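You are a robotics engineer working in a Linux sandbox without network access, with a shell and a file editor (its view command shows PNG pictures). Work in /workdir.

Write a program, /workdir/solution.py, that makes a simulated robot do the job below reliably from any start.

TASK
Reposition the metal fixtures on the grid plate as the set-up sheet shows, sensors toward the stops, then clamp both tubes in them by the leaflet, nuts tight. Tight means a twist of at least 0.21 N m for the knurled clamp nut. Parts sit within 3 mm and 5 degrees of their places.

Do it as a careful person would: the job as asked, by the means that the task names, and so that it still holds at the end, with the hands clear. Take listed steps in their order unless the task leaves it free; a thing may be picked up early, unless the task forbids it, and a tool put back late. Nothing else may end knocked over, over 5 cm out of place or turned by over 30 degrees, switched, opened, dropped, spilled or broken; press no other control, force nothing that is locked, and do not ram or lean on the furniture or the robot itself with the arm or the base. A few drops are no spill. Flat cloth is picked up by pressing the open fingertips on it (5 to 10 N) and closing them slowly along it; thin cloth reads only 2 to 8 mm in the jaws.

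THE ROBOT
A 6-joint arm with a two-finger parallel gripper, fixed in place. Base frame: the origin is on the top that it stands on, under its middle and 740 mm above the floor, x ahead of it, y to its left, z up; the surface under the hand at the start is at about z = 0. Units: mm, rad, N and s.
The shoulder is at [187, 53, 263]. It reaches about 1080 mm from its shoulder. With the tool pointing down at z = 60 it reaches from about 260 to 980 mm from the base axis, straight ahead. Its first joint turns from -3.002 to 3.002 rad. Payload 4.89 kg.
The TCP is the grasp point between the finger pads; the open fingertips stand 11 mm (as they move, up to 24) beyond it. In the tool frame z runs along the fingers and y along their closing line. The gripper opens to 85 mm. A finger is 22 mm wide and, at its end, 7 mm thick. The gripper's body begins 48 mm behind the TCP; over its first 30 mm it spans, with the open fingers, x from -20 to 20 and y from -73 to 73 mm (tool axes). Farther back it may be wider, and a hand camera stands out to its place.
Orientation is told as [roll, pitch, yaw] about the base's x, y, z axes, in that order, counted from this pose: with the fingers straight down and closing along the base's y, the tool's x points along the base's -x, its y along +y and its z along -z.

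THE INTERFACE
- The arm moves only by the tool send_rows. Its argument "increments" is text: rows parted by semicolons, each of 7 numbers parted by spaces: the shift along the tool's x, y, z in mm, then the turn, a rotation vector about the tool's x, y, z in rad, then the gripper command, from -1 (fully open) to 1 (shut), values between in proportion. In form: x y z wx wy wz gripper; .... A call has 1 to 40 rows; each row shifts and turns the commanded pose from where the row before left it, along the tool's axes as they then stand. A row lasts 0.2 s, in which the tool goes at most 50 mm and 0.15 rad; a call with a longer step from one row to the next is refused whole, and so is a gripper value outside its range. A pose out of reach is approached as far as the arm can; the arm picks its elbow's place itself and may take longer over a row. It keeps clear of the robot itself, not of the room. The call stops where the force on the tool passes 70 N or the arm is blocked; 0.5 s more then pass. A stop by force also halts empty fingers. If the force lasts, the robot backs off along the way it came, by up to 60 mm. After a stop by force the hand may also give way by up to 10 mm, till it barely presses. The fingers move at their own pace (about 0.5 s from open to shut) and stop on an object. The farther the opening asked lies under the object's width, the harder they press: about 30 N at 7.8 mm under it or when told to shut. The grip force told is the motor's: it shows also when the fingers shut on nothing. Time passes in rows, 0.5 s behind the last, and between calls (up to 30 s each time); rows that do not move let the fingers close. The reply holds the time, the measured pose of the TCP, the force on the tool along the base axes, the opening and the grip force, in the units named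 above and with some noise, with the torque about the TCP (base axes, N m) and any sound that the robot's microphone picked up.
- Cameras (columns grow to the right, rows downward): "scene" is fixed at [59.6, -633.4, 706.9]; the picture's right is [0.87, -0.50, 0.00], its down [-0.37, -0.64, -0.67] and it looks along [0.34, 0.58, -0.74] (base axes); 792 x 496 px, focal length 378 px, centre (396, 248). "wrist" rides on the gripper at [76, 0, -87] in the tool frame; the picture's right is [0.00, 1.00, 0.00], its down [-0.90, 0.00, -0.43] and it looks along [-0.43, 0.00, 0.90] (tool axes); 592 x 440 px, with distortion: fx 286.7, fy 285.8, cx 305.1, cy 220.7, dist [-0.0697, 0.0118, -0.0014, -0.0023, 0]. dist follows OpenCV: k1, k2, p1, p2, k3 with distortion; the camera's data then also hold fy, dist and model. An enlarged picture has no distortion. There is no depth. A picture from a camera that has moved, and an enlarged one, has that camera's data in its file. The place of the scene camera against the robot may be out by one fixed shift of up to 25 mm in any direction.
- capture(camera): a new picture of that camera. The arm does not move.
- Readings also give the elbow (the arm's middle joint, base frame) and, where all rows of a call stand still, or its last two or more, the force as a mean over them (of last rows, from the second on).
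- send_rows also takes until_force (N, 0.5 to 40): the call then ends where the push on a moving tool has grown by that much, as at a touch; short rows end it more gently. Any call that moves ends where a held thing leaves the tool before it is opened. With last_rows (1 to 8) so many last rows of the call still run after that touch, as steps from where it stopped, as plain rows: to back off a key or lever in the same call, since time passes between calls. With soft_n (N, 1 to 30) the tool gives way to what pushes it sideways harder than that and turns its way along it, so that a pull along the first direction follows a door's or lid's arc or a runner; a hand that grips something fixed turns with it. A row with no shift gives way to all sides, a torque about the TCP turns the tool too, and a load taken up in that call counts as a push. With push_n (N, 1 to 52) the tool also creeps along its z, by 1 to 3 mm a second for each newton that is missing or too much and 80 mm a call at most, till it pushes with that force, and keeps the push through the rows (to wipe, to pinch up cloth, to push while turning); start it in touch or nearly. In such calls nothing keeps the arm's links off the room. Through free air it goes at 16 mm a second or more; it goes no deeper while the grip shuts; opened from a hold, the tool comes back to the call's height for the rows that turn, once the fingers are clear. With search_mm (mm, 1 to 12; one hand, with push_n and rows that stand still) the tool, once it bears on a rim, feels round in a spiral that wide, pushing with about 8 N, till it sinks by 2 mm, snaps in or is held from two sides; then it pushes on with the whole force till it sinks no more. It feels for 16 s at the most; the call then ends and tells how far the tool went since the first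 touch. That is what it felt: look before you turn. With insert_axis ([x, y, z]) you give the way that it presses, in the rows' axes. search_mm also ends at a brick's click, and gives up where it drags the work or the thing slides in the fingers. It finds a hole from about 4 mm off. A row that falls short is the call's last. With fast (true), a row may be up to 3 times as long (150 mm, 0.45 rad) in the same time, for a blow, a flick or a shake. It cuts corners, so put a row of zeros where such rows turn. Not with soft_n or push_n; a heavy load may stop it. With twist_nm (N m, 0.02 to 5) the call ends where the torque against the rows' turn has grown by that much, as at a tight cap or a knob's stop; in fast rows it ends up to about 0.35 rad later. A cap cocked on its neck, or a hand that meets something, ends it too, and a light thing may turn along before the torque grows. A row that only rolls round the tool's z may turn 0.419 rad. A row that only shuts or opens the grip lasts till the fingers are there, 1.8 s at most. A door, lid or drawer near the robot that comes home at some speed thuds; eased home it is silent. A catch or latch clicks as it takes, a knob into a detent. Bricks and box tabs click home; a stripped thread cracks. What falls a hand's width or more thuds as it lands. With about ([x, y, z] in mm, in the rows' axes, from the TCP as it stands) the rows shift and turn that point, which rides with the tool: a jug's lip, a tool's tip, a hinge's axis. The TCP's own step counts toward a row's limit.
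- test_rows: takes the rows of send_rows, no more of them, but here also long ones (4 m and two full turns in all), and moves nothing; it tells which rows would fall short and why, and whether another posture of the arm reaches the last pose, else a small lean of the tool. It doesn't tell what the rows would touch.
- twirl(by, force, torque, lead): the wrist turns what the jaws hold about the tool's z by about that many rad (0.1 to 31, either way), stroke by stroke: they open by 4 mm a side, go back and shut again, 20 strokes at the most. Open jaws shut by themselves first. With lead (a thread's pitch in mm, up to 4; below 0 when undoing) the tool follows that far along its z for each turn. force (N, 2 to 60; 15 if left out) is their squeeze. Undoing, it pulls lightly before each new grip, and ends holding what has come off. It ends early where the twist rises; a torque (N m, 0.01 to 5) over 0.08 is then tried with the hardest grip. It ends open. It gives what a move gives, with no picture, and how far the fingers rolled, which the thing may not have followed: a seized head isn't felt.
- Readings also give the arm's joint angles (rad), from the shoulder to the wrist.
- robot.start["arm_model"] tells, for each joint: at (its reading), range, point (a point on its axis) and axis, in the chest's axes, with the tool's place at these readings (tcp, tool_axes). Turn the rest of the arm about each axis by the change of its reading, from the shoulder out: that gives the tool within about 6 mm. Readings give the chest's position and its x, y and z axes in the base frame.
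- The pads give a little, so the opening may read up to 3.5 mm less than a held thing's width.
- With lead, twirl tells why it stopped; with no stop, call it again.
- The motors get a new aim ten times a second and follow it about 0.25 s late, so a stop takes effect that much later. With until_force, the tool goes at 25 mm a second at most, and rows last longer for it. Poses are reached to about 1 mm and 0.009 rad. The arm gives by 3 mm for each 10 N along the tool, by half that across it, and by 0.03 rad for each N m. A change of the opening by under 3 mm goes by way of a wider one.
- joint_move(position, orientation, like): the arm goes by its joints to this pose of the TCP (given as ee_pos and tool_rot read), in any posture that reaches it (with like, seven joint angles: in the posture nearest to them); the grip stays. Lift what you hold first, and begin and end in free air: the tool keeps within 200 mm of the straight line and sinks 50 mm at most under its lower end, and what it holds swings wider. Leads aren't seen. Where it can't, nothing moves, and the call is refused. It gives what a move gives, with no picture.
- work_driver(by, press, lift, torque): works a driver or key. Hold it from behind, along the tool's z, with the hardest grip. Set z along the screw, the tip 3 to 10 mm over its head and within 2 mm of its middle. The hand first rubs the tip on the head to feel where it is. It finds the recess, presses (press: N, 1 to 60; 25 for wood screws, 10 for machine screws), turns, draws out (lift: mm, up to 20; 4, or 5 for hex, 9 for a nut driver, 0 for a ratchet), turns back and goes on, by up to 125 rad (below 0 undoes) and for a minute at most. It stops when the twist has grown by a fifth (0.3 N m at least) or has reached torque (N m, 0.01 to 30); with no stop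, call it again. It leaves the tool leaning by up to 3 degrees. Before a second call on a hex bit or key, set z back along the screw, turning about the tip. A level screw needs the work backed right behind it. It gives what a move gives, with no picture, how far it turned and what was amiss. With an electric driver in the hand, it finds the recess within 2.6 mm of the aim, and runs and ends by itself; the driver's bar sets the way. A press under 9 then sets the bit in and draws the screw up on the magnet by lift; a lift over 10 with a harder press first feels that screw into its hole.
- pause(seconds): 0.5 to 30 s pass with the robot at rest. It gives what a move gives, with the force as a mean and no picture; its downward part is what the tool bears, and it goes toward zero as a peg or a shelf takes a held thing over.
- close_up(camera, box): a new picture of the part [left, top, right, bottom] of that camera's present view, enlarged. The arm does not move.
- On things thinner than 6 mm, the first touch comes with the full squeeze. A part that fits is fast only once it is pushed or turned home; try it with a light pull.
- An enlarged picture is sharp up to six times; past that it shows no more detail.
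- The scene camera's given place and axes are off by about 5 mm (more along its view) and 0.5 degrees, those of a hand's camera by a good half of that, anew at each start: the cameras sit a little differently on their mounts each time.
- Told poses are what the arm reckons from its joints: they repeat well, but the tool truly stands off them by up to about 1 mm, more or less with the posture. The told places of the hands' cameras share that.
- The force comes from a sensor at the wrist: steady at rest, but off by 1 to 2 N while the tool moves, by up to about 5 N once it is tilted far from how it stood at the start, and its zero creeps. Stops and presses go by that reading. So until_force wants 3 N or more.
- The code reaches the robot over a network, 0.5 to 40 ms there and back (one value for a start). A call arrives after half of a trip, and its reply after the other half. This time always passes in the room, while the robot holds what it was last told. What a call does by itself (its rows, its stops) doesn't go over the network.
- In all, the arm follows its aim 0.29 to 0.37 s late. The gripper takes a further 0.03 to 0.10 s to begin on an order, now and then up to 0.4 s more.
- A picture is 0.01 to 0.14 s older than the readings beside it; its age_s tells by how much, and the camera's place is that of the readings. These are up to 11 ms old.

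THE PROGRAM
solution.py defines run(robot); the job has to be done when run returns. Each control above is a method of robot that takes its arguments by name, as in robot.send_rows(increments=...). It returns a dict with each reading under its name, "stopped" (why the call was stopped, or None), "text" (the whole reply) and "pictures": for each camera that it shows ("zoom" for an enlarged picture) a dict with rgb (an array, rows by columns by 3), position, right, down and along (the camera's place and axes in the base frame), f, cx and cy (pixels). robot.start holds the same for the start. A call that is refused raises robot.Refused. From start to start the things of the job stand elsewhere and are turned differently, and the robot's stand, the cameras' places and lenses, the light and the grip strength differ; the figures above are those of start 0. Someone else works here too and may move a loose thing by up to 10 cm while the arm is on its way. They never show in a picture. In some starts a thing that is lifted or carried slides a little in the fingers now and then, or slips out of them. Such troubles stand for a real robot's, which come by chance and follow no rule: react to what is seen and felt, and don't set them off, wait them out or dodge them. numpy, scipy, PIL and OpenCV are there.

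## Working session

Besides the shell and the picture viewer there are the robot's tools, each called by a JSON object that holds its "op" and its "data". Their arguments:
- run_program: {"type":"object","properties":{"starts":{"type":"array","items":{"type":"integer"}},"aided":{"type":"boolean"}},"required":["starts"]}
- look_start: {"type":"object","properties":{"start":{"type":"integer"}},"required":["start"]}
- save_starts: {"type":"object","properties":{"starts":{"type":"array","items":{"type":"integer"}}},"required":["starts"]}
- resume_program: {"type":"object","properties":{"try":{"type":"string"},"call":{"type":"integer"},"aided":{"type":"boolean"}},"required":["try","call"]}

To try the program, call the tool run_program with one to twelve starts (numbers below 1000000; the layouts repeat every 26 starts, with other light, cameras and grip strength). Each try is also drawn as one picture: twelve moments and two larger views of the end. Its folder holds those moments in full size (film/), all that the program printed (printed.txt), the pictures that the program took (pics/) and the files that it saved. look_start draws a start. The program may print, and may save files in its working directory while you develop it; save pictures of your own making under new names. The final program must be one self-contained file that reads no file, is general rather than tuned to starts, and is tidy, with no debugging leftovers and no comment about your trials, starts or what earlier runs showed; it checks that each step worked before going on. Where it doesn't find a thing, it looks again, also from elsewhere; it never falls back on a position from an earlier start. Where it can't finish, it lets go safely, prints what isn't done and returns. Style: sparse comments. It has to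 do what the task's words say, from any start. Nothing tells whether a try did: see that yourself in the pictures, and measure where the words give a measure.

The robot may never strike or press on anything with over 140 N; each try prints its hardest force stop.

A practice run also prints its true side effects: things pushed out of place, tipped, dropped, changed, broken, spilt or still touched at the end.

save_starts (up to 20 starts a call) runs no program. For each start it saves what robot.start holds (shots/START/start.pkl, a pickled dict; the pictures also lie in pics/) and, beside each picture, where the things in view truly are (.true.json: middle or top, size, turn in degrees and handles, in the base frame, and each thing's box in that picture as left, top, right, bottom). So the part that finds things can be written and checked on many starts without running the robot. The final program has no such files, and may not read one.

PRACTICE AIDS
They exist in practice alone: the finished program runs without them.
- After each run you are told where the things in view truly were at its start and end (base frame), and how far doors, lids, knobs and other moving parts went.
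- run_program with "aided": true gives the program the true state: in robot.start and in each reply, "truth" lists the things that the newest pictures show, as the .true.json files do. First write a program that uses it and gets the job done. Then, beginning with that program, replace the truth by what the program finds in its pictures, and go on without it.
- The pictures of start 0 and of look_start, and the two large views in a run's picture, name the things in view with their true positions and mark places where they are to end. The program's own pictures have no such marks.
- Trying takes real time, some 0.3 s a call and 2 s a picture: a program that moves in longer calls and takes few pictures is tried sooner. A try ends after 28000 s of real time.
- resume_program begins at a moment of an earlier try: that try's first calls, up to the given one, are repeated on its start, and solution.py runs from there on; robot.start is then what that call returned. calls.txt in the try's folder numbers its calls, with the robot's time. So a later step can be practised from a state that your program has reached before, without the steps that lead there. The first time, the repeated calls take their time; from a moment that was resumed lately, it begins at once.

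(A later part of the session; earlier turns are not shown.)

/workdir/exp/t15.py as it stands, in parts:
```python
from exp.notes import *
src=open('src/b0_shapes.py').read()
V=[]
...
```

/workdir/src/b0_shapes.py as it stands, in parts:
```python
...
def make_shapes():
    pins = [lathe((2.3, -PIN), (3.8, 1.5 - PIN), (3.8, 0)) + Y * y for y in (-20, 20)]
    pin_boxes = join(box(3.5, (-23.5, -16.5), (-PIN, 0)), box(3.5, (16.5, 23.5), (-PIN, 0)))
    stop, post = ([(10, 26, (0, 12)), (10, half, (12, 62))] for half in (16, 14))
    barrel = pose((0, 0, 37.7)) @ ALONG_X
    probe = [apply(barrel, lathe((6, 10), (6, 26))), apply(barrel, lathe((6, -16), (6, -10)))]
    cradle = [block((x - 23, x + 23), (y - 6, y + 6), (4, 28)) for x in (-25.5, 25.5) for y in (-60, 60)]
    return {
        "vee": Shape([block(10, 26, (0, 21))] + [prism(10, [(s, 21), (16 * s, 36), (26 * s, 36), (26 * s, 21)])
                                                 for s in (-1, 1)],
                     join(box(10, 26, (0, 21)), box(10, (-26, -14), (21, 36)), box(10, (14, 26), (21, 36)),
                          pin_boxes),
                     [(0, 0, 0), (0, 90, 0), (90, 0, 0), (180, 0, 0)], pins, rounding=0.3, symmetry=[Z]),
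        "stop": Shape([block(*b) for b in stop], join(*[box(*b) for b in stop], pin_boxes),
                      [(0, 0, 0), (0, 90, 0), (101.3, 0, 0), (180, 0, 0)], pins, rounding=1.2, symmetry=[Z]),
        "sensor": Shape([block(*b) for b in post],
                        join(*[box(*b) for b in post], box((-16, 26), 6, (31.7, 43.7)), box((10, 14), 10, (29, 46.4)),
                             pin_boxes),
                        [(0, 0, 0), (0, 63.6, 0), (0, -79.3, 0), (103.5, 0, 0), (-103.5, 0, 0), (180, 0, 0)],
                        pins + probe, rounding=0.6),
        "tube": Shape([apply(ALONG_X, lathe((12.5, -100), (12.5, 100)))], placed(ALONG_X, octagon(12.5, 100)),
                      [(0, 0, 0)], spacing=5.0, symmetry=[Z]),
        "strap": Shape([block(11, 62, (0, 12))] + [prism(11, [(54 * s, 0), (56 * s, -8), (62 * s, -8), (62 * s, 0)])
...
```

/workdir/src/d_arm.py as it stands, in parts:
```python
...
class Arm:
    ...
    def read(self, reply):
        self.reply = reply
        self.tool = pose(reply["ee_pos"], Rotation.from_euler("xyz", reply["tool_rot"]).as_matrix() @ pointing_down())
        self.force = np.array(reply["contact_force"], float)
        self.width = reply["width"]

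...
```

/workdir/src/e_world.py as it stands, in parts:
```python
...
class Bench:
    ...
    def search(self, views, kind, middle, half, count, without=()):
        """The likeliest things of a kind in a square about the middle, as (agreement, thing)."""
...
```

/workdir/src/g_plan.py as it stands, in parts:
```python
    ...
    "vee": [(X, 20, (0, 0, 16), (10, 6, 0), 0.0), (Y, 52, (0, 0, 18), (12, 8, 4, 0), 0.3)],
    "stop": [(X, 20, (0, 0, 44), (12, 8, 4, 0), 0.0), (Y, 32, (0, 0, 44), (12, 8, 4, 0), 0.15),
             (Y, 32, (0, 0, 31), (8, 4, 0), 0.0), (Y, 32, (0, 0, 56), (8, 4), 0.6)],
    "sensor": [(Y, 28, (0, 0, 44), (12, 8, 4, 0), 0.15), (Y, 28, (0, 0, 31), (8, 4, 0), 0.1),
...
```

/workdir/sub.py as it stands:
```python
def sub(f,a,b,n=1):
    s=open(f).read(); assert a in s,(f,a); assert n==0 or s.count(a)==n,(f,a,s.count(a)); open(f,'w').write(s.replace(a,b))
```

{"op": "run_program", "data": {"starts": [0,1,2,3,4,5,7,10,12,14,17,19], "aided": true}}

```text
start 0: the program ran to its end; ended at 893 s after 302 calls; force stops 0; side effects: none; picture: runs/012_start0/film.png
truly, at the start (base frame, mm): vee fixture middle [385.0, 4.0, 30.0], turned -135.0 degrees; vee fixture middle [640.0, -251.0, 30.0], turned -135.0 degrees; vee fixture middle [442.0, 60.0, 30.0], turned -135.0 degrees; vee fixture middle [696.0, -194.0, 30.0], turned -135.0 degrees; end stop middle [615.0, 41.0, 10.0], turned -17.0 degrees; end stop middle [725.0, -166.0, 43.0], turned -135.0 degrees; sensor post middle [301.0, -118.0, 38.0], turned 14.0 degrees; sensor post middle [701.0, -369.0, 38.0], turned -54.0 degrees; cut tube middle [277.0, 168.0, 31.0], turned 45.0 degrees; cut tube middle [317.0, 136.0, 31.0], turned 45.0 degrees; clamp strap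 middle [801.0, -260.0, 10.0], turned 114.0 degrees; thick washer middle [752.0, -403.0, 4.0], turned 40.0 degrees; clamp strap middle [917.0, -318.0, 10.0], turned 29.0 degrees; thick washer middle [596.0, -506.0, 4.0], turned -12.0 degrees; knurled clamp nut middle [505.0, -421.0, 10.0], turned -144.0 degrees; knurled clamp nut middle [463.0, -478.0, 10.0], turned -22.0 degrees
truly, at the end (base frame, mm): vee fixture middle [442.0, -81.0, 30.0], turned -45.0 degrees; vee fixture middle [555.0, -194.0, 30.0], turned -45.0 degrees; vee fixture middle [499.0, -25.0, 30.0], turned -45.0 degrees; vee fixture middle [612.0, -138.0, 30.0], turned 135.0 degrees; end stop middle [470.0, 3.0, 43.0], turned 135.0 degrees; end stop middle [414.0, -53.0, 43.0], turned -45.0 degrees; sensor post middle [580.0, -219.0, 43.0], turned -45.0 degrees; sensor post middle [636.0, -163.0, 43.0], turned -45.0 degrees; cut tube middle [492.0, -131.0, 55.0], turned -45.0 degrees; cut tube middle [549.0, -75.0, 55.0], turned -45.0 degrees; clamp strap middle [498.0, -82.0, 70.0], turned 135.0 degrees; clamp strap middle [554.0, -138.0, 70.0], turned 135.0 degrees; thick washer middle [555.0, -139.0, 84.0], turned 17.0 degrees; knurled clamp nut middle [499.0, -81.0, 98.0], turned -4.0 degrees; knurled clamp nut middle [555.0, -138.0, 98.0], turned -86.0 degrees; leaflet middle [883.0, -72.0, 133.0], turned -45.0 degrees

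start 1: the program ran to its end; ended at 432 s after 255 calls; force stops 0; side effects: none; picture: runs/012_start1/film.png
truly, at the start (base frame, mm): vee fixture middle [385.0, 4.0, 30.0], turned -135.0 degrees; vee fixture middle [640.0, -251.0, 30.0], turned -135.0 degrees; vee fixture middle [442.0, 60.0, 30.0], turned -135.0 degrees; vee fixture middle [696.0, -194.0, 30.0], turned -135.0 degrees; end stop middle [541.0, 111.0, 10.0], turned 45.0 degrees; end stop middle [708.0, -54.0, 10.0], turned 43.0 degrees; sensor post middle [394.0, -232.0, 38.0], turned 147.0 degrees; sensor post middle [589.0, -420.0, 38.0], turned 128.0 degrees; cut tube middle [277.0, 168.0, 31.0], turned 45.0 degrees; cut tube middle [317.0, 136.0, 31.0], turned 45.0 degrees; clamp strap middle [820.0, -304.0, 10.0], turned -99.0 degrees; thick washer middle [539.0, -373.0, 4.0], turned 114.0 degrees; clamp strap middle [485.0, -478.0, 10.0], turned 169.0 degrees; thick washer middle [729.0, -265.0, 4.0], turned 101.0 degrees; knurled clamp nut middle [678.0, -451.0, 10.0], turned 71.0 degrees; knurled clamp nut middle [732.0, -397.0, 10.0], turned 24.0 degrees
truly, at the end (base frame, mm): vee fixture middle [442.0, -81.0, 30.0], turned -45.0 degrees; vee fixture middle [555.0, -195.0, 30.0], turned -45.0 degrees; vee fixture middle [498.0, -25.0, 30.0], turned -45.0 degrees; vee fixture middle [612.0, -138.0, 30.0], turned -45.0 degrees; end stop middle [541.0, 110.0, 10.0], turned 46.0 degrees; end stop middle [711.0, -57.0, 10.0], turned 45.0 degrees; sensor post middle [394.0, -232.0, 38.0], turned 147.0 degrees; sensor post middle [589.0, -420.0, 38.0], turned 128.0 degrees; cut tube middle [277.0, 168.0, 31.0], turned 45.0 degrees; cut tube middle [317.0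, 136.0, 31.0], turned 45.0 degrees; clamp strap middle [820.0, -304.0, 10.0], turned -99.0 degrees; thick washer middle [539.0, -373.0, 4.0], turned 114.0 degrees; clamp strap middle [485.0, -478.0, 10.0], turned 169.0 degrees; thick washer middle [729.0, -265.0, 4.0], turned 101.0 degrees; knurled clamp nut middle [678.0, -451.0, 10.0], turned 71.0 degrees; knurled clamp nut middle [732.0, -397.0, 10.0], turned 24.0 degrees
stop: the grip missed
stop: it is not seen where it should be
stop: the grip missed
stop: the grip missed
stop: the grip missed
stop: the grip missed
stop: the grip missed
stop: the grip missed
stop: the grip missed
stop: the grip missed
stop: the grip missed
stop: the grip missed
Not finished: a stop could not be put in its place

start 2: the program ran to its end; ended at 432 s after 260 calls; force stops 0; side effects: none; picture: runs/012_start2/film.png
truly, at the start (base frame, mm): vee fixture middle [385.0, -67.0, 30.0], turned -135.0 degrees; vee fixture middle [640.0, -322.0, 30.0], turned -135.0 degrees; vee fixture middle [442.0, -11.0, 30.0], turned -135.0 degrees; vee fixture middle [697.0, -265.0, 30.0], turned -135.0 degrees; end stop middle [551.0, 30.0, 10.0], turned -135.0 degrees; end stop middle [725.0, -237.0, 43.0], turned -135.0 degrees; sensor post middle [393.0, -299.0, 38.0], turned -148.0 degrees; sensor post middle [660.0, -658.0, 38.0], turned -176.0 degrees; cut tube middle [277.0, 98.0, 31.0], turned 45.0 degrees; cut tube middle [387.0, 31.0, 19.0], turned 46.0 degrees; clamp strap middle [773.0, -314.0, 10.0], turned 137.0 degrees; thick washer middle [702.0, -534.0, 4.0], turned -129.0 degrees; clamp strap middle [827.0, -398.0, 10.0], turned 56.0 degrees; thick washer middle [570.0, -546.0, 4.0], turned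 133.0 degrees; knurled clamp nut middle [607.0, -476.0, 10.0], turned -52.0 degrees; knurled clamp nut middle [755.0, -449.0, 10.0], turned 16.0 degrees
truly, at the end (base frame, mm): vee fixture middle [442.0, -152.0, 30.0], turned -45.0 degrees; vee fixture middle [555.0, -265.0, 30.0], turned -45.0 degrees; vee fixture middle [499.0, -96.0, 30.0], turned -45.0 degrees; vee fixture middle [611.0, -209.0, 30.0], turned 135.0 degrees; end stop middle [545.0, 37.0, 10.0], turned -137.0 degrees; end stop middle [725.0, -237.0, 43.0], turned -135.0 degrees; sensor post middle [393.0, -299.0, 38.0], turned -148.0 degrees; sensor post middle [660.0, -658.0, 38.0], turned -176.0 degrees; cut tube middle [277.0, 98.0, 31.0], turned 45.0 degrees; cut tube middle [387.0, 31.0, 19.0], turned 46.0 degrees; clamp strap middle [773.0, -314.0, 10.0], turned 137.0 degrees; thick washer middle [702.0, -534.0, 4.0], turned -129.0 degrees; clamp strap middle [827.0, -398.0, 10.0], turned 56.0 degrees; thick washer middle [570.0, -546.0, 4.0], turned 133.0 degrees; knurled clamp nut middle [607.0, -476.0, 10.0], turned -52.0 degrees; knurled clamp nut middle [755.0, -449.0, 10.0], turned 16.0 degrees
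stop: the grip missed
stop: the grip missed
stop: the grip missed
stop: the grip missed
stop: the grip missed
stop: the grip missed
stop: the grip missed
stop: the grip missed
stop: the grip missed
stop: the grip missed
stop: the grip missed
stop: the grip missed
Not finished: a stop could not be put in its place

start 3: the program ran to its end; ended at 1665 s after 518 calls; force stops 0; side effects: none; picture: runs/012_start3/film.png
truly, at the start (base frame, mm): vee fixture middle [421.0, -32.0, 30.0], turned -135.0 degrees; vee fixture middle [675.0, -286.0, 30.0], turned -135.0 degrees; vee fixture middle [537.0, 92.0, 25.0], turned 23.0 degrees; vee fixture middle [732.0, -230.0, 30.0], turned -135.0 degrees; end stop middle [506.0, 53.0, 43.0], turned -135.0 degrees; end stop middle [760.0, -202.0, 43.0], turned -135.0 degrees; sensor post middle [474.0, -363.0, 38.0], turned -9.0 degrees; sensor post middle [825.0, -537.0, 38.0], turned 130.0 degrees; cut tube middle [313.0, 133.0, 31.0], turned 45.0 degrees; cut tube middle [353.0, 101.0, 31.0], turned 45.0 degrees; clamp strap middle [838.0, -312.0, 10.0], turned -40.0 degrees; thick washer middle [563.0, -458.0, 4.0], turned 122.0 degrees; clamp strap middle [938.0, -400.0, 10.0], turned 91.0 degrees; thick washer middle [757.0, -429.0, 4.0], turned 155.0 degrees; knurled clamp nut middle [570.0, -400.0, 10.0], turned 41.0 degrees; knurled clamp nut middle [581.0, -511.0, 10.0], turned 140.0 degrees
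truly, at the end (base frame, mm): vee fixture middle [477.0, -117.0, 30.0], turned -45.0 degrees; vee fixture middle [591.0, -230.0, 30.0], turned 135.0 degrees; vee fixture middle [534.0, -60.0, 30.0], turned 135.0 degrees; vee fixture middle [647.0, -173.0, 30.0], turned 135.0 degrees; end stop middle [505.0, -32.0, 43.0], turned -45.0 degrees; end stop middle [449.0, -88.0, 43.0], turned -45.0 degrees; sensor post middle [672.0, -198.0, 43.0], turned -45.0 degrees; sensor post middle [615.0, -255.0, 43.0], turned -45.0 degrees; cut tube middle [527.0, -167.0, 55.0], turned -45.0 degrees; cut tube middle [584.0, -110.0, 55.0], turned -45.0 degrees; clamp strap middle [534.0, -116.0, 70.0], turned -45.0 degrees; thick washer middle [534.0, -116.0, 84.0], turned 144.0 degrees; clamp strap middle [591.0, -173.0, 70.0], turned -45.0 degrees; thick washer middle [591.0, -173.0, 84.0], turned 163.0 degrees; knurled clamp nut middle [534.0, -117.0, 98.0], turned -52.0 degrees; knurled clamp nut middle [634.0, -217.0, 33.0], turned 89.0 degrees
vee: the move was stopped
vee: the move was stopped
stop: the move was stopped
sensor: the move was stopped
sensor: the move was stopped
nut: it doesn't get tight
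nut: there is no room to grip it
nut: there is no room to grip it
nut: there is no room to grip it
nut: there is no room to grip it
nut: there is no room to grip it
nut: there is no room to grip it
nut: there is no room to grip it
nut: there is no room to grip it
nut: there is no room to grip it
nut: there is no room to grip it
nut: there is no room to grip it
Not finished: a nut could not be put in its place

start 4: the program ran to its end; ended at 828 s after 293 calls; force stops 0; side effects: none; picture: runs/012_start4/film.png
truly, at the start (base frame, mm): vee fixture middle [385.0, 4.0, 30.0], turned -135.0 degrees; vee fixture middle [640.0, -251.0, 30.0], turned -135.0 degrees; vee fixture middle [442.0, 60.0, 30.0], turned -135.0 degrees; vee fixture middle [696.0, -194.0, 30.0], turned -135.0 degrees; end stop middle [470.0, 88.0, 43.0], turned -135.0 degrees; end stop middle [725.0, -166.0, 43.0], turned -135.0 degrees; sensor post middle [275.0, -220.0, 38.0], turned 150.0 degrees; sensor post middle [361.0, -185.0, 15.0], turned -1.0 degrees; cut tube middle [277.0, 168.0, 31.0], turned 45.0 degrees; cut tube middle [317.0, 136.0, 31.0], turned 45.0 degrees; clamp strap middle [793.0, -386.0, 10.0], turned -70.0 degrees; clamp strap middle [503.0, -385.0, 10.0], turned 77.0 degrees; thick washer middle [825.0, -230.0, 4.0], turned 83.0 degrees; knurled clamp nut middle [735.0, -304.0, 10.0], turned -84.0 degrees; knurled clamp nut middle [675.0, -410.0, 10.0], turned -151.0 degrees
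truly, at the end (base frame, mm): vee fixture middle [442.0, -81.0, 30.0], turned -45.0 degrees; vee fixture middle [555.0, -195.0, 30.0], turned -45.0 degrees; vee fixture middle [499.0, -25.0, 30.0], turned 135.0 degrees; vee fixture middle [612.0, -138.0, 30.0], turned -45.0 degrees; end stop middle [470.0, 3.0, 43.0], turned -45.0 degrees; end stop middle [414.0, -53.0, 43.0], turned -45.0 degrees; sensor post middle [580.0, -219.0, 43.0], turned -45.0 degrees; sensor post middle [637.0, -163.0, 43.0], turned -45.0 degrees; cut tube middle [492.0, -132.0, 55.0], turned -45.0 degrees; cut tube middle [548.0, -74.0, 55.0], turned -45.0 degrees; clamp strap middle [555.0, -138.0, 70.0], turned -45.0 degrees; thick washer middle [498.0, -82.0, 84.0], turned -152.0 degrees; clamp strap middle [499.0, -81.0, 70.0], turned 135.0 degrees; thick washer middle [556.0, -137.0, 84.0], turned 83.0 degrees; knurled clamp nut middle [499.0, -81.0, 98.0], turned -166.0 degrees; knurled clamp nut middle [555.0, -138.0, 98.0], turned -33.0 degrees
sensor: it is not seen where it should be

start 5: the program ran to its end; ended at 0 s after 0 calls; force stops 0; side effects: none; picture: runs/012_start5/film.png
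truly, at the start (base frame, mm): vee fixture middle [275.0, -270.0, 30.0], turned -180.0 degrees; vee fixture middle [275.0, -630.0, 30.0], turned -180.0 degrees; vee fixture middle [439.0, -243.0, 25.0], turned 2.0 degrees; vee fixture middle [355.0, -630.0, 30.0], turned -180.0 degrees; end stop middle [395.0, -270.0, 43.0], turned -180.0 degrees; end stop middle [456.0, -619.0, 10.0], turned 97.0 degrees; sensor post middle [299.0, -194.0, 38.0], turned -95.0 degrees; sensor post middle [270.0, -810.0, 38.0], turned 104.0 degrees; cut tube middle [315.0, -77.0, 31.0], turned 0.0 degrees; cut tube middle [321.0, -128.0, 31.0], turned 0.0 degrees; clamp strap middle [385.0, -758.0, 10.0], turned -90.0 degrees; thick washer middle [203.0, -802.0, 4.0], turned 118.0 degrees; clamp strap middle [421.0, -916.0, 10.0], turned 28.0 degrees; thick washer middle [321.0, -715.0, 4.0], turned -117.0 degrees; knurled clamp nut middle [68.0, -627.0, 10.0], turned -80.0 degrees; knurled clamp nut middle [104.0, -703.0, 10.0], turned 154.0 degrees
truly, at the end (base frame, mm): vee fixture middle [275.0, -270.0, 30.0], turned -180.0 degrees; vee fixture middle [275.0, -630.0, 30.0], turned -180.0 degrees; vee fixture middle [439.0, -243.0, 25.0], turned 2.0 degrees; vee fixture middle [355.0, -630.0, 30.0], turned -180.0 degrees; end stop middle [395.0, -270.0, 43.0], turned -180.0 degrees; end stop middle [456.0, -619.0, 10.0], turned 97.0 degrees; sensor post middle [299.0, -194.0, 38.0], turned -95.0 degrees; sensor post middle [270.0, -810.0, 38.0], turned 104.0 degrees; cut tube middle [315.0, -77.0, 31.0], turned 0.0 degrees; cut tube middle [321.0, -128.0, 31.0], turned 0.0 degrees; clamp strap middle [385.0, -758.0, 10.0], turned -90.0 degrees; thick washer middle [203.0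, -802.0, 4.0], turned 118.0 degrees; clamp strap middle [421.0, -916.0, 10.0], turned 28.0 degrees; thick washer middle [321.0, -715.0, 4.0], turned -117.0 degrees; knurled clamp nut middle [68.0, -627.0, 10.0], turned -80.0 degrees; knurled clamp nut middle [104.0, -703.0, 10.0], turned 154.0 degrees
Not finished: the grid plate is not found

start 7: the program ran to its end; ended at 901 s after 301 calls; force stops 0; side effects: none; picture: runs/012_start7/film.png
truly, at the start (base frame, mm): vee fixture middle [275.0, -270.0, 30.0], turned -180.0 degrees; vee fixture middle [275.0, -630.0, 30.0], turned -180.0 degrees; vee fixture middle [456.0, -306.0, 10.0], turned 27.0 degrees; vee fixture middle [355.0, -630.0, 30.0], turned -180.0 degrees; end stop middle [395.0, -270.0, 43.0], turned -180.0 degrees; end stop middle [395.0, -630.0, 43.0], turned -180.0 degrees; sensor post middle [428.0, -191.0, 38.0], turned 113.0 degrees; sensor post middle [323.0, -768.0, 38.0], turned 27.0 degrees; cut tube middle [315.0, -77.0, 31.0], turned 0.0 degrees; cut tube middle [321.0, -128.0, 31.0], turned 0.0 degrees; clamp strap middle [70.0, -580.0, 10.0], turned 27.0 degrees; thick washer middle [258.0, -807.0, 4.0], turned 88.0 degrees; clamp strap middle [334.0, -914.0, 10.0], turned -30.0 degrees; thick washer middle [213.0, -806.0, 4.0], turned 162.0 degrees; knurled clamp nut middle [211.0, -743.0, 10.0], turned -55.0 degrees; knurled clamp nut middle [77.0, -806.0, 10.0], turned -61.0 degrees
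truly, at the end (base frame, mm): vee fixture middle [255.0, -370.0, 30.0], turned -90.0 degrees; vee fixture middle [255.0, -530.0, 30.0], turned -90.0 degrees; vee fixture middle [335.0, -370.0, 30.0], turned -90.0 degrees; vee fixture middle [335.0, -530.0, 30.0], turned 90.0 degrees; end stop middle [335.0, -330.0, 43.0], turned -90.0 degrees; end stop middle [255.0, -330.0, 43.0], turned -90.0 degrees; sensor post middle [255.0, -565.0, 43.0], turned -90.0 degrees; sensor post middle [335.0, -565.0, 43.0], turned -90.0 degrees; cut tube middle [255.0, -441.0, 55.0], turned -90.0 degrees; cut tube middle [335.0, -440.0, 55.0], turned -90.0 degrees; clamp strap middle [295.0, -410.0, 70.0], turned 90.0 degrees; clamp strap middle [295.0, -490.0, 70.0], turned 90.0 degrees; thick washer middle [296.0, -490.0, 84.0], turned 177.0 degrees; knurled clamp nut middle [295.0, -410.0, 98.0], turned 81.0 degrees; knurled clamp nut middle [295.0, -490.0, 98.0], turned -149.0 degrees; leaflet middle [551.0, -686.0, 133.0], turned -88.0 degrees

start 10: the program ran to its end; ended at 927 s after 341 calls; force stops 0; side effects: none; picture: runs/012_start10/film.png
truly, at the start (base frame, mm): vee fixture middle [421.0, -32.0, 30.0], turned -135.0 degrees; vee fixture middle [675.0, -286.0, 30.0], turned -135.0 degrees; vee fixture middle [477.0, 25.0, 30.0], turned -135.0 degrees; vee fixture middle [732.0, -230.0, 30.0], turned -135.0 degrees; end stop middle [506.0, 53.0, 43.0], turned -135.0 degrees; end stop middle [760.0, -202.0, 43.0], turned -135.0 degrees; sensor post middle [301.0, -224.0, 38.0], turned 21.0 degrees; sensor post middle [473.0, -304.0, 38.0], turned -176.0 degrees; cut tube middle [239.0, 202.0, 15.0], turned -62.0 degrees; cut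 tube middle [353.0, 101.0, 31.0], turned 45.0 degrees; clamp strap middle [808.0, -359.0, 10.0], turned -48.0 degrees; thick washer middle [701.0, -464.0, 4.0], turned 175.0 degrees; clamp strap middle [682.0, -415.0, 10.0], turned 140.0 degrees; thick washer middle [956.0, -384.0, 4.0], turned 25.0 degrees; knurled clamp nut middle [572.0, -484.0, 10.0], turned 171.0 degrees; knurled clamp nut middle [653.0, -553.0, 10.0], turned -166.0 degrees
truly, at the end (base frame, mm): vee fixture middle [478.0, -117.0, 30.0], turned -45.0 degrees; vee fixture middle [590.0, -230.0, 30.0], turned -45.0 degrees; vee fixture middle [534.0, -60.0, 30.0], turned 135.0 degrees; vee fixture middle [647.0, -173.0, 30.0], turned 135.0 degrees; end stop middle [506.0, -32.0, 43.0], turned -45.0 degrees; end stop middle [449.0, -88.0, 43.0], turned -45.0 degrees; sensor post middle [615.0, -254.0, 43.0], turned -45.0 degrees; sensor post middle [672.0, -198.0, 43.0], turned -45.0 degrees; cut tube middle [528.0, -167.0, 55.0], turned -45.0 degrees; cut tube middle [585.0, -111.0, 55.0], turned -45.0 degrees; clamp strap middle [591.0, -173.0, 70.0], turned -45.0 degrees; clamp strap middle [534.0, -116.0, 70.0], turned -45.0 degrees; thick washer middle [591.0, -173.0, 84.0], turned 17.0 degrees; knurled clamp nut middle [534.0, -117.0, 98.0], turned 103.0 degrees; knurled clamp nut middle [590.0, -173.0, 98.0], turned 111.0 degrees; leaflet middle [927.0, -112.0, 133.0], turned -46.0 degrees
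vee: the move was stopped
sensor: it is not seen where it should be
washer: the grip missed

start 12: the program ran to its end; ended at 666 s after 224 calls; force stops 0; side effects: none; picture: runs/012_start12/film.png
truly, at the start (base frame, mm): vee fixture middle [275.0, -270.0, 30.0], turned -180.0 degrees; vee fixture middle [275.0, -630.0, 30.0], turned -180.0 degrees; vee fixture middle [355.0, -270.0, 30.0], turned -180.0 degrees; vee fixture middle [355.0, -630.0, 30.0], turned -180.0 degrees; end stop middle [461.0, -291.0, 10.0], turned -1.0 degrees; end stop middle [395.0, -630.0, 43.0], turned -180.0 degrees; sensor post middle [148.0, -318.0, 38.0], turned 3.0 degrees; sensor post middle [67.0, -441.0, 38.0], turned -55.0 degrees; cut tube middle [315.0, -77.0, 31.0], turned 0.0 degrees; cut tube middle [340.0, -181.0, 12.0], turned -166.0 degrees; clamp strap middle [320.0, -753.0, 10.0], turned 69.0 degrees; thick washer middle [131.0, -575.0, 4.0], turned -75.0 degrees; clamp strap middle [379.0, -859.0, 10.0], turned -145.0 degrees; thick washer middle [97.0, -712.0, 4.0], turned 79.0 degrees; knurled clamp nut middle [212.0, -740.0, 10.0], turned -32.0 degrees; knurled clamp nut middle [34.0, -720.0, 10.0], turned 36.0 degrees
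truly, at the end (base frame, mm): vee fixture middle [255.0, -370.0, 30.0], turned -90.0 degrees; vee fixture middle [255.0, -530.0, 30.0], turned -90.0 degrees; vee fixture middle [335.0, -370.0, 30.0], turned -90.0 degrees; vee fixture middle [335.0, -530.0, 30.0], turned 90.0 degrees; end stop middle [461.0, -291.0, 10.0], turned -1.0 degrees; end stop middle [395.0, -630.0, 43.0], turned -180.0 degrees; sensor post middle [148.0, -318.0, 38.0], turned 3.0 degrees; sensor post middle [67.0, -441.0, 38.0], turned -55.0 degrees; cut tube middle [315.0, -77.0, 31.0], turned 0.0 degrees; cut tube middle [340.0, -181.0, 12.0], turned -166.0 degrees; clamp strap middle [320.0, -753.0, 10.0], turned 69.0 degrees; thick washer middle [131.0, -575.0, 4.0], turned -75.0 degrees; clamp strap middle [379.0, -859.0, 10.0], turned -145.0 degrees; thick washer middle [97.0, -712.0, 4.0], turned 79.0 degrees; knurled clamp nut middle [212.0, -740.0, 10.0], turned -32.0 degrees; knurled clamp nut middle [34.0, -720.0, 10.0], turned 36.0 degrees
stop: there is no room to grip it
stop: there is no room to grip it
stop: there is no room to grip it
stop: there is no room to grip it
stop: there is no room to grip it
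stop: there is no room to grip it
stop: there is no room to grip it
stop: there is no room to grip it
stop: there is no room to grip it
stop: there is no room to grip it
stop: there is no room to grip it
stop: there is no room to grip it
Not finished: a stop could not be put in its place

start 14: the program ran to its end; ended at 658 s after 410 calls; force stops 0; side effects: none; picture: runs/012_start14/film.png
truly, at the start (base frame, mm): vee fixture middle [205.0, -300.0, 30.0], turned -90.0 degrees; vee fixture middle [225.0, -680.0, 30.0], turned -180.0 degrees; vee fixture middle [305.0, -320.0, 30.0], turned -180.0 degrees; vee fixture middle [305.0, -680.0, 30.0], turned -180.0 degrees; end stop middle [345.0, -320.0, 43.0], turned -180.0 degrees; end stop middle [345.0, -680.0, 43.0], turned -180.0 degrees; sensor post middle [128.0, -512.0, 43.0], turned 110.0 degrees; sensor post middle [271.0, -916.0, 38.0], turned -108.0 degrees; cut tube middle [265.0, -127.0, 31.0], turned 0.0 degrees; cut tube middle [271.0, -178.0, 31.0], turned 0.0 degrees; clamp strap middle [298.0, -783.0, 10.0], turned 71.0 degrees; thick washer middle [70.0, -932.0, 4.0], turned 124.0 degrees; clamp strap middle [150.0, -784.0, 10.0], turned -91.0 degrees; thick washer middle [359.0, -881.0, 4.0], turned -134.0 degrees; knurled clamp nut middle [6.0, -777.0, 10.0], turned -28.0 degrees; knurled clamp nut middle [158.0, -920.0, 10.0], turned 149.0 degrees
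truly, at the end (base frame, mm): vee fixture middle [205.0, -420.0, 30.0], turned -90.0 degrees; vee fixture middle [205.0, -580.0, 30.0], turned -90.0 degrees; vee fixture middle [285.0, -420.0, 30.0], turned 90.0 degrees; vee fixture middle [285.0, -580.0, 30.0], turned 90.0 degrees; end stop middle [285.0, -380.0, 43.0], turned -90.0 degrees; end stop middle [205.0, -380.0, 43.0], turned -90.0 degrees; sensor post middle [285.0, -615.0, 43.0], turned -90.0 degrees; sensor post middle [205.0, -615.0, 43.0], turned -90.0 degrees; cut tube middle [205.0, -491.0, 56.0], turned -90.0 degrees; cut tube middle [285.0, -492.0, 56.0], turned -90.0 degrees; clamp strap middle [245.0, -459.0, 70.0], turned 90.0 degrees; thick washer middle [70.0, -932.0, 4.0], turned 124.0 degrees; clamp strap middle [245.0, -540.0, 70.0], turned 90.0 degrees; thick washer middle [15.0, -500.0, 4.0], turned 62.0 degrees; knurled clamp nut middle [6.0, -777.0, 10.0], turned -28.0 degrees; knurled clamp nut middle [158.0, -920.0, 10.0], turned 149.0 degrees
washer: the move was stopped
Not finished: a washer could not be put in its place

start 17: the program ran to its end; ended at 982 s after 393 calls; force stops 0; side effects: none; picture: runs/012_start17/film.png
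truly, at the start (base frame, mm): vee fixture middle [421.0, -32.0, 30.0], turned -135.0 degrees; vee fixture middle [675.0, -286.0, 30.0], turned -135.0 degrees; vee fixture middle [477.0, 25.0, 30.0], turned -135.0 degrees; vee fixture middle [732.0, -230.0, 30.0], turned -135.0 degrees; end stop middle [506.0, 53.0, 43.0], turned -135.0 degrees; end stop middle [760.0, -202.0, 43.0], turned -135.0 degrees; sensor post middle [405.0, 77.0, 17.0], turned -77.0 degrees; sensor post middle [769.0, -348.0, 38.0], turned 81.0 degrees; cut tube middle [313.0, 133.0, 31.0], turned 45.0 degrees; cut tube middle [353.0, 101.0, 31.0], turned 45.0 degrees; clamp strap middle [758.0, -140.0, 10.0], turned -133.0 degrees; thick washer middle [723.0, -451.0, 4.0], turned 30.0 degrees; clamp strap middle [883.0, -437.0, 10.0], turned 128.0 degrees; thick washer middle [551.0, -443.0, 4.0], turned 118.0 degrees; knurled clamp nut middle [599.0, -493.0, 10.0], turned 138.0 degrees; knurled clamp nut middle [749.0, -564.0, 10.0], turned -72.0 degrees
truly, at the end (base frame, mm): vee fixture middle [477.0, -117.0, 30.0], turned -45.0 degrees; vee fixture middle [591.0, -230.0, 30.0], turned -45.0 degrees; vee fixture middle [534.0, -60.0, 30.0], turned 135.0 degrees; vee fixture middle [647.0, -173.0, 30.0], turned 135.0 degrees; end stop middle [506.0, -32.0, 43.0], turned -45.0 degrees; end stop middle [449.0, -89.0, 43.0], turned -45.0 degrees; sensor post middle [615.0, -254.0, 43.0], turned -45.0 degrees; sensor post middle [672.0, -198.0, 43.0], turned -45.0 degrees; cut tube middle [528.0, -167.0, 56.0], turned -45.0 degrees; cut tube middle [584.0, -110.0, 56.0], turned -45.0 degrees; clamp strap middle [758.0, -140.0, 10.0], turned -133.0 degrees; thick washer middle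 [722.0, -452.0, 4.0], turned 30.0 degrees; clamp strap middle [883.0, -437.0, 10.0], turned 128.0 degrees; thick washer middle [551.0, -443.0, 4.0], turned 118.0 degrees; knurled clamp nut middle [599.0, -493.0, 10.0], turned 138.0 degrees; knurled clamp nut middle [749.0, -564.0, 10.0], turned -72.0 degrees
sensor: the grip missed
sensor: it doesn't go in
strap: there is no room to grip it
strap: there is no room to grip it
strap: there is no room to grip it
strap: there is no room to grip it
strap: there is no room to grip it
strap: there is no room to grip it
strap: there is no room to grip it
strap: there is no room to grip it
strap: there is no room to grip it
strap: there is no room to grip it
strap: there is no room to grip it
strap: there is no room to grip it
Not finished: a strap could not be put in its place

start 19: the program ran to its end; ended at 427 s after 263 calls; force stops 0; side effects: none; picture: runs/012_start19/film.png
truly, at the start (base frame, mm): vee fixture middle [275.0, -270.0, 30.0], turned -180.0 degrees; vee fixture middle [275.0, -630.0, 30.0], turned -180.0 degrees; vee fixture middle [355.0, -270.0, 30.0], turned -180.0 degrees; vee fixture middle [355.0, -630.0, 30.0], turned -180.0 degrees; end stop middle [395.0, -270.0, 43.0], turned -180.0 degrees; end stop middle [461.0, -529.0, 10.0], turned 0.0 degrees; sensor post middle [127.0, -518.0, 19.0], turned 169.0 degrees; sensor post middle [47.0, -573.0, 38.0], turned -56.0 degrees; cut tube middle [320.0, 15.0, 16.0], turned -73.0 degrees; cut tube middle [321.0, -128.0, 31.0], turned 0.0 degrees; clamp strap middle [121.0, -853.0, 10.0], turned -49.0 degrees; thick washer middle [250.0, -699.0, 4.0], turned -122.0 degrees; clamp strap middle [379.0, -865.0,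 10.0], turned 149.0 degrees; thick washer middle [352.0, -764.0, 4.0], turned 119.0 degrees; knurled clamp nut middle [149.0, -763.0, 10.0], turned -68.0 degrees; knurled clamp nut middle [271.0, -785.0, 10.0], turned -53.0 degrees
truly, at the end (base frame, mm): vee fixture middle [255.0, -370.0, 30.0], turned -90.0 degrees; vee fixture middle [255.0, -530.0, 30.0], turned -90.0 degrees; vee fixture middle [335.0, -370.0, 30.0], turned 90.0 degrees; vee fixture middle [335.0, -530.0, 30.0], turned -90.0 degrees; end stop middle [250.0, -306.0, 28.0], turned 36.0 degrees; end stop middle [461.0, -529.0, 10.0], turned 0.0 degrees; sensor post middle [127.0, -518.0, 19.0], turned 169.0 degrees; sensor post middle [47.0, -573.0, 38.0], turned -56.0 degrees; cut tube middle [320.0, 15.0, 16.0], turned -73.0 degrees; cut tube middle [321.0, -128.0, 31.0], turned 0.0 degrees; clamp strap middle [121.0, -853.0, 10.0], turned -49.0 degrees; thick washer middle [250.0, -699.0, 4.0], turned -122.0 degrees; clamp strap middle [379.0, -865.0, 10.0], turned 149.0 degrees; thick washer middle [352.0, -764.0, 4.0], turned 119.0 degrees; knurled clamp nut middle [149.0, -763.0, 10.0], turned -68.0 degrees; knurled clamp nut middle [271.0, -785.0, 10.0], turned -53.0 degrees
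stop: the move was stopped
stop: the grip missed
stop: the grip missed
stop: the grip missed
stop: the grip missed
stop: the grip missed
stop: the grip missed
stop: the grip missed
stop: the grip missed
stop: the grip missed
stop: the grip missed
stop: the grip missed
Not finished: a stop could not be put in its place
```

```bash
cd /workdir
grep -v -E "rows|VIEW|holes" runs/012_start1/log.txt | sed -n '/===== stop/,$p' | head -24 | cut -c1-200; echo; grep -B6 -m1 "MISHAP" runs/012_start1/log.txt | cut -c1-250;  grep -B4 -m1 "MISHAP" runs/012_start2/log.txt | cut -c1-250
```

```text
  184 ===== stop [-120.   40.   18.] from [-146.04  171.94   10.  ] t 161.2
  187 plan w 32 cost 0.12 tilts 0.0 0.0 False True
  190 measure stop [25] 1.01 [ 0.9   0.31 -0.07] [ 0.   -0.   -0.11]
  192 MISHAP the grip missed
  201 found stop 0.87 [ 74.98 163.99  27.65] [-1.   -0.01 -0.08]
  201 ===== stop [-120.   40.   18.] from [ 74.98 163.99  27.65] t 184.9
  203 plan w 32 cost 0.24 tilts 4.57 0.0 False False
  206 measure stop [29] 0.22 [ 0.95 -2.7   4.23] [-7.54 -3.79 -0.44]
  206 MISHAP it is not seen where it should be
  214 found stop 1.1 [-143.89  172.21   11.18] [-1.    0.01 -0.07]
  214 ===== stop [-120.   40.   18.] from [ 89.32 173.77  10.  ] t 199.9
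  216 plan w 32 cost 0.12 tilts 0.0 0.0 False True
  219 measure stop [33] 1.03 [ 0.71  1.01 -0.02] [-0.    0.01  0.84]
  222 MISHAP the grip missed
  232 found stop 1.06 [ 89.34 174.25  10.14] [-1.   -0.02 -0.01]
  232 ===== stop [-120.   40.   18.] from [ 89.34 174.25  10.  ] t 223.8
  235 plan w 32 cost 0.12 tilts 0.0 0.0 False True
  237 measure stop [37] 1.01 [ 0.1   0.74 -0.03] [-0.    0.    1.29]
  240 MISHAP the grip missed
  249 found stop 1.08 [ 89.56 174.29  10.13] [-1.   -0.01 -0.01]
  249 ===== stop [-120.   40.   18.] from [ 89.56 174.29  10.  ] t 248.6
  251 plan w 32 cost 0.12 tilts 0.0 0.0 False True
  254 measure stop [41] 1.04 [ 0.12  0.43 -0.06] [-0.   -0.    0.67]
  258 MISHAP the grip missed

  190 VIEW 25
  190 measure stop [25] 1.01 [ 0.9   0.31 -0.07] [ 0.   -0.   -0.11]
  190 rows 2 {} [544.7 114.4  90. ] [-0.07 -0.05 -0.29] [ 0.3 -0.4  0.1] 50.4 None ['t: 168.3', 'mean force: [0.42, -0.29, -0.05]', 'wrist_torque: [0.07, 0.04, 0.0]', 'finger_force: 0.1']
  191 rows 2 {} [545.6 114.3  55.4] [-0.06 -0.47  0.07] [1.1 0.4 0.7] 50.4 None ['t: 169.4', 'wrist_torque: [-0.06, 0.14, 0.02]', 'finger_force: 0.1']
  191 rows 8 {'until_force': 8} [545.8 114.7  25.3] [ 0.14 -0.07 -0.03] [ 0.5 -0.1  0.8] 50.4 None ['t: 171.7', 'wrist_torque: [0.02, 0.06, 0.02]', 'finger_force: 0.1']
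  192 rows 2 {} [545.8 114.7  25.2] [ 0.14 -0.07 -0.13] [ 1.  -0.6  0.8] 34.1 None ['t: 173.2', 'mean force: [0.8, -0.43, 1.03]', 'wrist_torque: [0.1, 0.07, 0.01]', 'finger_force: 26.7']
  192 MISHAP the grip missed
  188 rows 2 {} [555.6  35.3  90.2] [ 0.08  0.26 -0.16] [0.  0.2 0.1] 50.5 None ['t: 169.9', 'mean force: [0.02, 0.15, 0.26]', 'wrist_torque: [-0.03, 0.01, -0.01]', 'finger_force: 0.0']
  189 rows 2 {} [555.6  34.4  54.9] [ 0.26 -0.37 -0.45] [0.  0.3 0. ] 50.5 None ['t: 170.9', 'wrist_torque: [-0.07, 0.0, 0.01]', 'finger_force: 0.1']
  190 rows 8 {'until_force': 8} [555.8  34.7  25.7] [ 0.46 -0.07  0.37] [0.  0.2 0.1] 50.5 None ['t: 173.1', 'wrist_torque: [-0.01, 0.0, 0.05]', 'finger_force: 0.1']
  190 rows 2 {} [555.8  34.8  25.7] [0.46 0.03 0.37] [0.8 0.6 0.4] 34.0 None ['t: 174.3', 'mean force: [0.41, 0.5, 0.56]', 'wrist_torque: [0.03, 0.01, 0.01]', 'finger_force: 20.9']
  190 MISHAP the grip missed
```

```bash
cd /workdir && cat > exp/widths.py <<'EOF'
import glob,re,collections,sys
W=collections.defaultdict(list)
for f in sorted(glob.glob(f'runs/{int(sys.argv[1]):03d}_start*/log.txt')):
    L=open(f).read().split('\n')
    for i,l in enumerate(L):
        p=l.split()
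        if len(p)>2 and p[1]=='=====': kind=p[2]
        if len(p)>2 and p[1]=='plan': w=p[3]
        if len(p)>2 and p[1]=='gripped': W[kind,w].append(float(p[2]))
        if 'grip missed' in l: W[kind,w,'miss'].append(float(re.search(r'\] ([\d.]+) None',L[i-1]).group(1)))
for k in sorted(W): print(k,len(W[k]),sorted(set(W[k])))
EOF
./py exp/widths.py 12; for s in 3 10 14 19; do echo == $s; grep -B1 "MISHAP the move" runs/012_start$s/log.txt | grep rows | cut -c1-420; done
```

```text
('nut', '32') 10 [30.5, 30.7, 30.8, 31.4, 31.6, 31.9, 32.0]
('sensor', '20') 1 [20.0]
('sensor', '28') 17 [28.0, 28.1]
('sensor', '28', 'miss') 1 [0.0]
('stop', '20') 15 [19.9, 20.0, 20.1]
('stop', '32') 2 [33.9]
('stop', '32', 'miss') 34 [0.0, 34.0, 34.1]
('strap', '22') 12 [21.8, 22.0, 22.1]
('tube', '25') 14 [24.7, 24.8, 24.9, 25.0]
('vee', '20') 30 [19.9, 20.0, 20.1]
('vee', '52') 18 [51.9, 52.0, 52.1]
('washer', '24') 23 [23.0, 23.1, 23.2, 23.5, 23.7, 24.0, 24.1, 24.2]
('washer', '24', 'miss') 1 [0.0]
== 3
  130 rows 19 {} [442.1 -58.7  87.6] [-35.81  57.17  10.5 ] [0.5 0.2 0.2] 0.0 stopped in row 8: the held thing left the tool; the commanded pose is now the measured one ['t: 75.3', 'wrist_torque: [-0.01, 0.07, -0.01]', 'finger_force: 18.9']
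  164 rows 19 {} [ 650.5 -269.4  108.8] [ 59.88 -39.96  31.22] [ 0.   0.2 -0.1] 0.0 stopped in row 8: the held thing left the tool; the commanded pose is now the measured one ['t: 131.8', 'wrist_torque: [-0.04, -0.01, -0.02]', 'finger_force: 18.0']
  245 rows 23 {} [ 744.2 -197.7  194.7] [ 294.81 -109.87   91.59] [0.2 0.5 0.7] 0.0 stopped in row 7: the held thing left the tool; the commanded pose is now the measured one ['t: 264.2', 'wrist_torque: [-0.08, 0.0, -0.02]', 'finger_force: 19.3']
  277 rows 14 {} [ 579.1 -300.1  109.5] [-96.94 -98.44   6.75] [ 0.3 -0.2 -0.4] 0.0 stopped in row 8: the held thing left the tool; the commanded pose is now the measured one ['t: 315.5', 'wrist_torque: [0.04, 0.07, -0.01]', 'finger_force: 18.4']
  319 rows 31 {} [ 798.1 -484.8  128.8] [ 172.59 -233.68    5.37] [-0.1  1.1 -0.2] 0.0 stopped in row 8: the held thing left the tool; the commanded pose is now the measured one ['t: 380.9', 'wrist_torque: [-0.1, -0.09, -0.06]', 'finger_force: 18.9']
== 10
  160 rows 19 {} [ 631.7 -258.   107.6] [ 40.2  -27.48  29.59] [ 0.3 -0.2 -0.9] 0.0 stopped in row 11: the held thing left the tool; the commanded pose is now the measured one ['t: 102.8', 'wrist_torque: [0.03, 0.04, -0.01]', 'finger_force: 33.3']
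== 14
  376 rows 4 {} [  21.9 -503.6   46.6] [-1.06  0.89  3.66] [ 0.6 -0.3  0.9] 0.0 stopped in row 1: the held thing left the tool; the commanded pose is now the measured one ['t: 474.3', 'wrist_torque: [0.04, 0.07, 0.02]', 'finger_force: 18.2']
== 19
  205 rows 19 {} [ 358.9 -310.3  113.8] [22.97 19.2  10.59] [ 0.2 -0.6 -0.3] 0.0 stopped in row 12: the held thing left the tool; the commanded pose is now the measured one ['t: 173.8', 'wrist_torque: [0.08, 0.04, 0.0]', 'finger_force: 31.4']
```

```bash
cd /workdir && cat > tmp/e.py <<'EOF'
from sub import sub
sub('src/b0_shapes.py', "for half in (16, 14))", "for half in (17, 14))")
sub('src/b0_shapes.py', "(101.3, 0, 0), (180, 0, 0)], pins, rounding=1.2", "(100.2, 0, 0), (180, 0, 0)], pins, rounding=1.2")
sub('src/g_plan.py', """(Y, 32, (0, 0, 44), (12, 8, 4, 0), 0.15),
             (Y, 32, (0, 0, 31), (8, 4, 0), 0.0), (Y, 32, (0, 0, 56), (8, 4), 0.6)],""", """(Y, 34, (0, 0, 44), (12, 8, 4, 0), 0.15),
             (Y, 34, (0, 0, 31), (8, 4, 0), 0.0), (Y, 34, (0, 0, 56), (8, 4), 0.6)],""")
EOF
grep -n "for half in" src/b0_shapes.py; grep -q "(16, 14)" src/b0_shapes.py && ./py tmp/e.py
grep -v -E "rows|VIEW|holes" runs/012_start3/log.txt | sed -n '/===== nut/,$p' | head -50 | cut -c1-230
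```

```text
161:    stop, post = ([(10, 26, (0, 12)), (10, half, (12, 62))] for half in (16, 14))
  443 ===== nut [-40.   -0.   88.2] from [ 186.1  -174.45   10.  ] t 588.2
  443 plan w 32 cost 0.09 tilts 0.0 0.0 True True
  445 measure nut [77] 1.0 [0.27 0.01 0.09] [-0.   -0.01 -0.  ]
  448 gripped 32.0 [-0.02 -0.2   0.21] [-0.07  0.16  0.09]
  452 in hand 78 [0.85] [0.24 0.06 0.35] [ 0.01 -0.03 -0.  ] plate [ 0.46 -0.03  0.11]
  454 short [-0.42 -0.61  7.54] [ 0.2 -0.7  1.4]
  484 twirl [-1.02 -0.31  3.04] 18.33 None ['t: 674.1', 'mean force: [0.44, -0.3, 0.64]', 'wrist_torque: [0.07, 0.06, -0.01]', 'finger_force: 0.0', 'fingers rolled: 18.326', 'strokes: 7']
  516 twirl [-0.92 -0.41 -0.46] 15.71 None ['t: 739.6', 'mean force: [0.47, -0.58, 0.35]', 'wrist_torque: [0.09, 0.1, 0.0]', 'finger_force: 0.0', 'fingers rolled: 15.708', 'strokes: 6']
  544 twirl [-0.42 -0.71 -1.56] 4.05 the twist at the wrist rose to the torque asked for ['t: 777.2', 'mean force: [0.43, -0.45, 0.41]', 'wrist_torque: [0.08, 0.09, 0.01]', 'finger_force: 0.1', 'fingers rolled: 4.049', 'strokes: 4
  558 twirl [-0.52 -1.01 -1.46] 0.26 the twist at the wrist rose to the torque asked for ['t: 791.3', 'mean force: [0.49, -0.44, -0.03]', 'wrist_torque: [0.05, 0.08, 0.02]', 'finger_force: 0.0', 'fingers rolled: 0.262', 'strokes: 
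  571 twirl [-0.62 -1.21 -1.36] 0.0 the twist at the wrist rose to the torque asked for ['t: 803.6', 'mean force: [0.61, -0.52, 0.12]', 'wrist_torque: [0.08, 0.07, 0.0]', 'finger_force: 0.0', 'fingers rolled: 0.0', 'strokes: 2']
  573 measure nut [79] 0.95 [ 0.14 -0.05  0.05] [ 0.01 -0.   -0.  ]
  573 placed True 0.16
  573 ===== nut [40.   0.  88.2] from [ 272.93 -245.64   10.  ] t 807.5
  573 plan w 32 cost 0.09 tilts 0.0 0.0 True True
  576 measure nut [80] 0.98 [0.18 0.14 0.11] [ 0.01 -0.01 -0.  ]
  578 gripped 32.0 [ 0.28 -0.22  0.09] [-0.07  0.18  0.13]
  582 in hand 81 [0.22 1.03 1.03 1.04 1.03 1.02 1.03] [-1.32  0.65 -4.31] [ 0.02  2.63 -0.04] plate [0.34 0.07 0.24]
  584 short [ 0.59  0.34 21.5 ] [ 0.6 -0.6  0.1]
  592 twirl [ 0.39  0.24 19.1 ] 2.62 the grip shut on nothing ['t: 847.3', 'mean force: [0.4, -0.35, 0.66]', 'wrist_torque: [0.07, 0.07, 0.02]', 'finger_force: 17.0', 'fingers rolled: 2.618', 'strokes: 2']
  593 twirl [ 0.39  0.24 19.1 ] 0.0 the jaws are shut, and hold nothing ['t: 849.5', 'mean force: [0.42, -0.42, 0.62]', 'wrist_torque: [0.05, 0.07, 0.01]', 'finger_force: 16.8', 'fingers rolled: 0.0', 'strokes: 0']
  594 twirl [ 0.39  0.24 19.1 ] 0.0 the jaws are shut, and hold nothing ['t: 851.7', 'mean force: [0.33, -0.42, 0.66]', 'wrist_torque: [0.06, 0.04, 0.01]', 'finger_force: 16.5', 'fingers rolled: 0.0', 'strokes: 0']
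  594 twirl [ 0.39  0.24 19.1 ] 0.0 the jaws are shut, and hold nothing ['t: 853.9', 'mean force: [0.33, -0.48, 0.64]', 'wrist_torque: [0.1, 0.06, 0.0]', 'finger_force: 16.8', 'fingers rolled: 0.0', 'strokes: 0']
  595 twirl [ 0.39  0.24 19.1 ] 0.0 the jaws are shut, and hold nothing ['t: 856.1', 'mean force: [0.26, -0.47, 0.56]', 'wrist_torque: [0.07, 0.05, 0.01]', 'finger_force: 17.0', 'fingers rolled: 0.0', 'strokes: 0']
  596 twirl [ 0.39  0.24 19.1 ] 0.0 the jaws are shut, and hold nothing ['t: 858.2', 'mean force: [0.28, -0.5, 0.43]', 'wrist_torque: [0.08, 0.05, 0.01]', 'finger_force: 16.7', 'fingers rolled: 0.0', 'strokes: 0']
  597 twirl [ 0.39  0.24 19.1 ] 0.0 the jaws are shut, and hold nothing ['t: 860.5', 'mean force: [0.46, -0.56, 0.25]', 'wrist_torque: [0.09, 0.07, 0.02]', 'finger_force: 16.9', 'fingers rolled: 0.0', 'strokes: 0']
  598 twirl [ 0.39  0.24 19.1 ] 0.0 the jaws are shut, and hold nothing ['t: 862.6', 'mean force: [0.55, -0.64, 0.2]', 'wrist_torque: [0.1, 0.11, 0.01]', 'finger_force: 16.6', 'fingers rolled: 0.0', 'strokes: 0']
  598 twirl [ 0.39  0.24 19.1 ] 0.0 the jaws are shut, and hold nothing ['t: 864.8', 'mean force: [0.57, -0.64, 0.1]', 'wrist_torque: [0.1, 0.07, 0.01]', 'finger_force: 16.7', 'fingers rolled: 0.0', 'strokes: 0']
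  599 twirl [ 0.39  0.24 19.1 ] 0.0 the jaws are shut, and hold nothing ['t: 867.0', 'mean force: [0.43, -0.59, 0.1]', 'wrist_torque: [0.09, 0.03, 0.02]', 'finger_force: 16.5', 'fingers rolled: 0.0', 'strokes: 0']
  599 MISHAP it doesn't get tight
  606 found nut 0.78 [102.88   0.76  34.77] [-0.    1.   -0.03]
  606 ===== nut [40.   0.  88.2] from [102.88   0.76  34.  ] t 878.3
  650 measure nut [85, 86] 0.92 [-0.6  -0.22  0.46] [0.06 2.36 0.72]
  731 MISHAP there is no room to grip it
  744 found nut 0.75 [102.15   0.14  35.56] [0.   0.99 0.12]
  744 ===== nut [40.   0.  88.2] from [102.15   0.14  34.  ] t 951.4
  793 measure nut [90, 91] 0.87 [ 0.65 -0.29 -0.35] [0.09 2.71 0.81]
  869 MISHAP there is no room to grip it
  883 found nut 0.77 [102.04   0.08  35.52] [0.   0.99 0.11]
  883 ===== nut [40.   0.  88.2] from [102.04   0.08  34.  ] t 1025.6
  919 measure nut [95, 96] 0.93 [ 0.38 -0.05  1.13] [0.06 1.99 0.79]
  971 MISHAP there is no room to grip it
  985 found nut 0.77 [101.98   0.11  35.45] [0.   0.99 0.11]
  985 ===== nut [40.   0.  88.2] from [101.98   0.11  34.  ] t 1096.1
 1022 measure nut [100, 101] 0.91 [ 0.86 -0.38  0.15] [0.06 2.32 0.76]
 1076 MISHAP there is no room to grip it
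 1090 found nut 0.75 [102.19  -0.02  35.25] [0.   0.99 0.12]
 1090 ===== nut [40.   0.  88.2] from [102.19  -0.02  34.  ] t 1167.9
 1126 measure nut [105, 106] 0.91 [0.54 0.07 0.6 ] [0.05 2.18 0.62]
 1183 MISHAP there is no room to grip it
```

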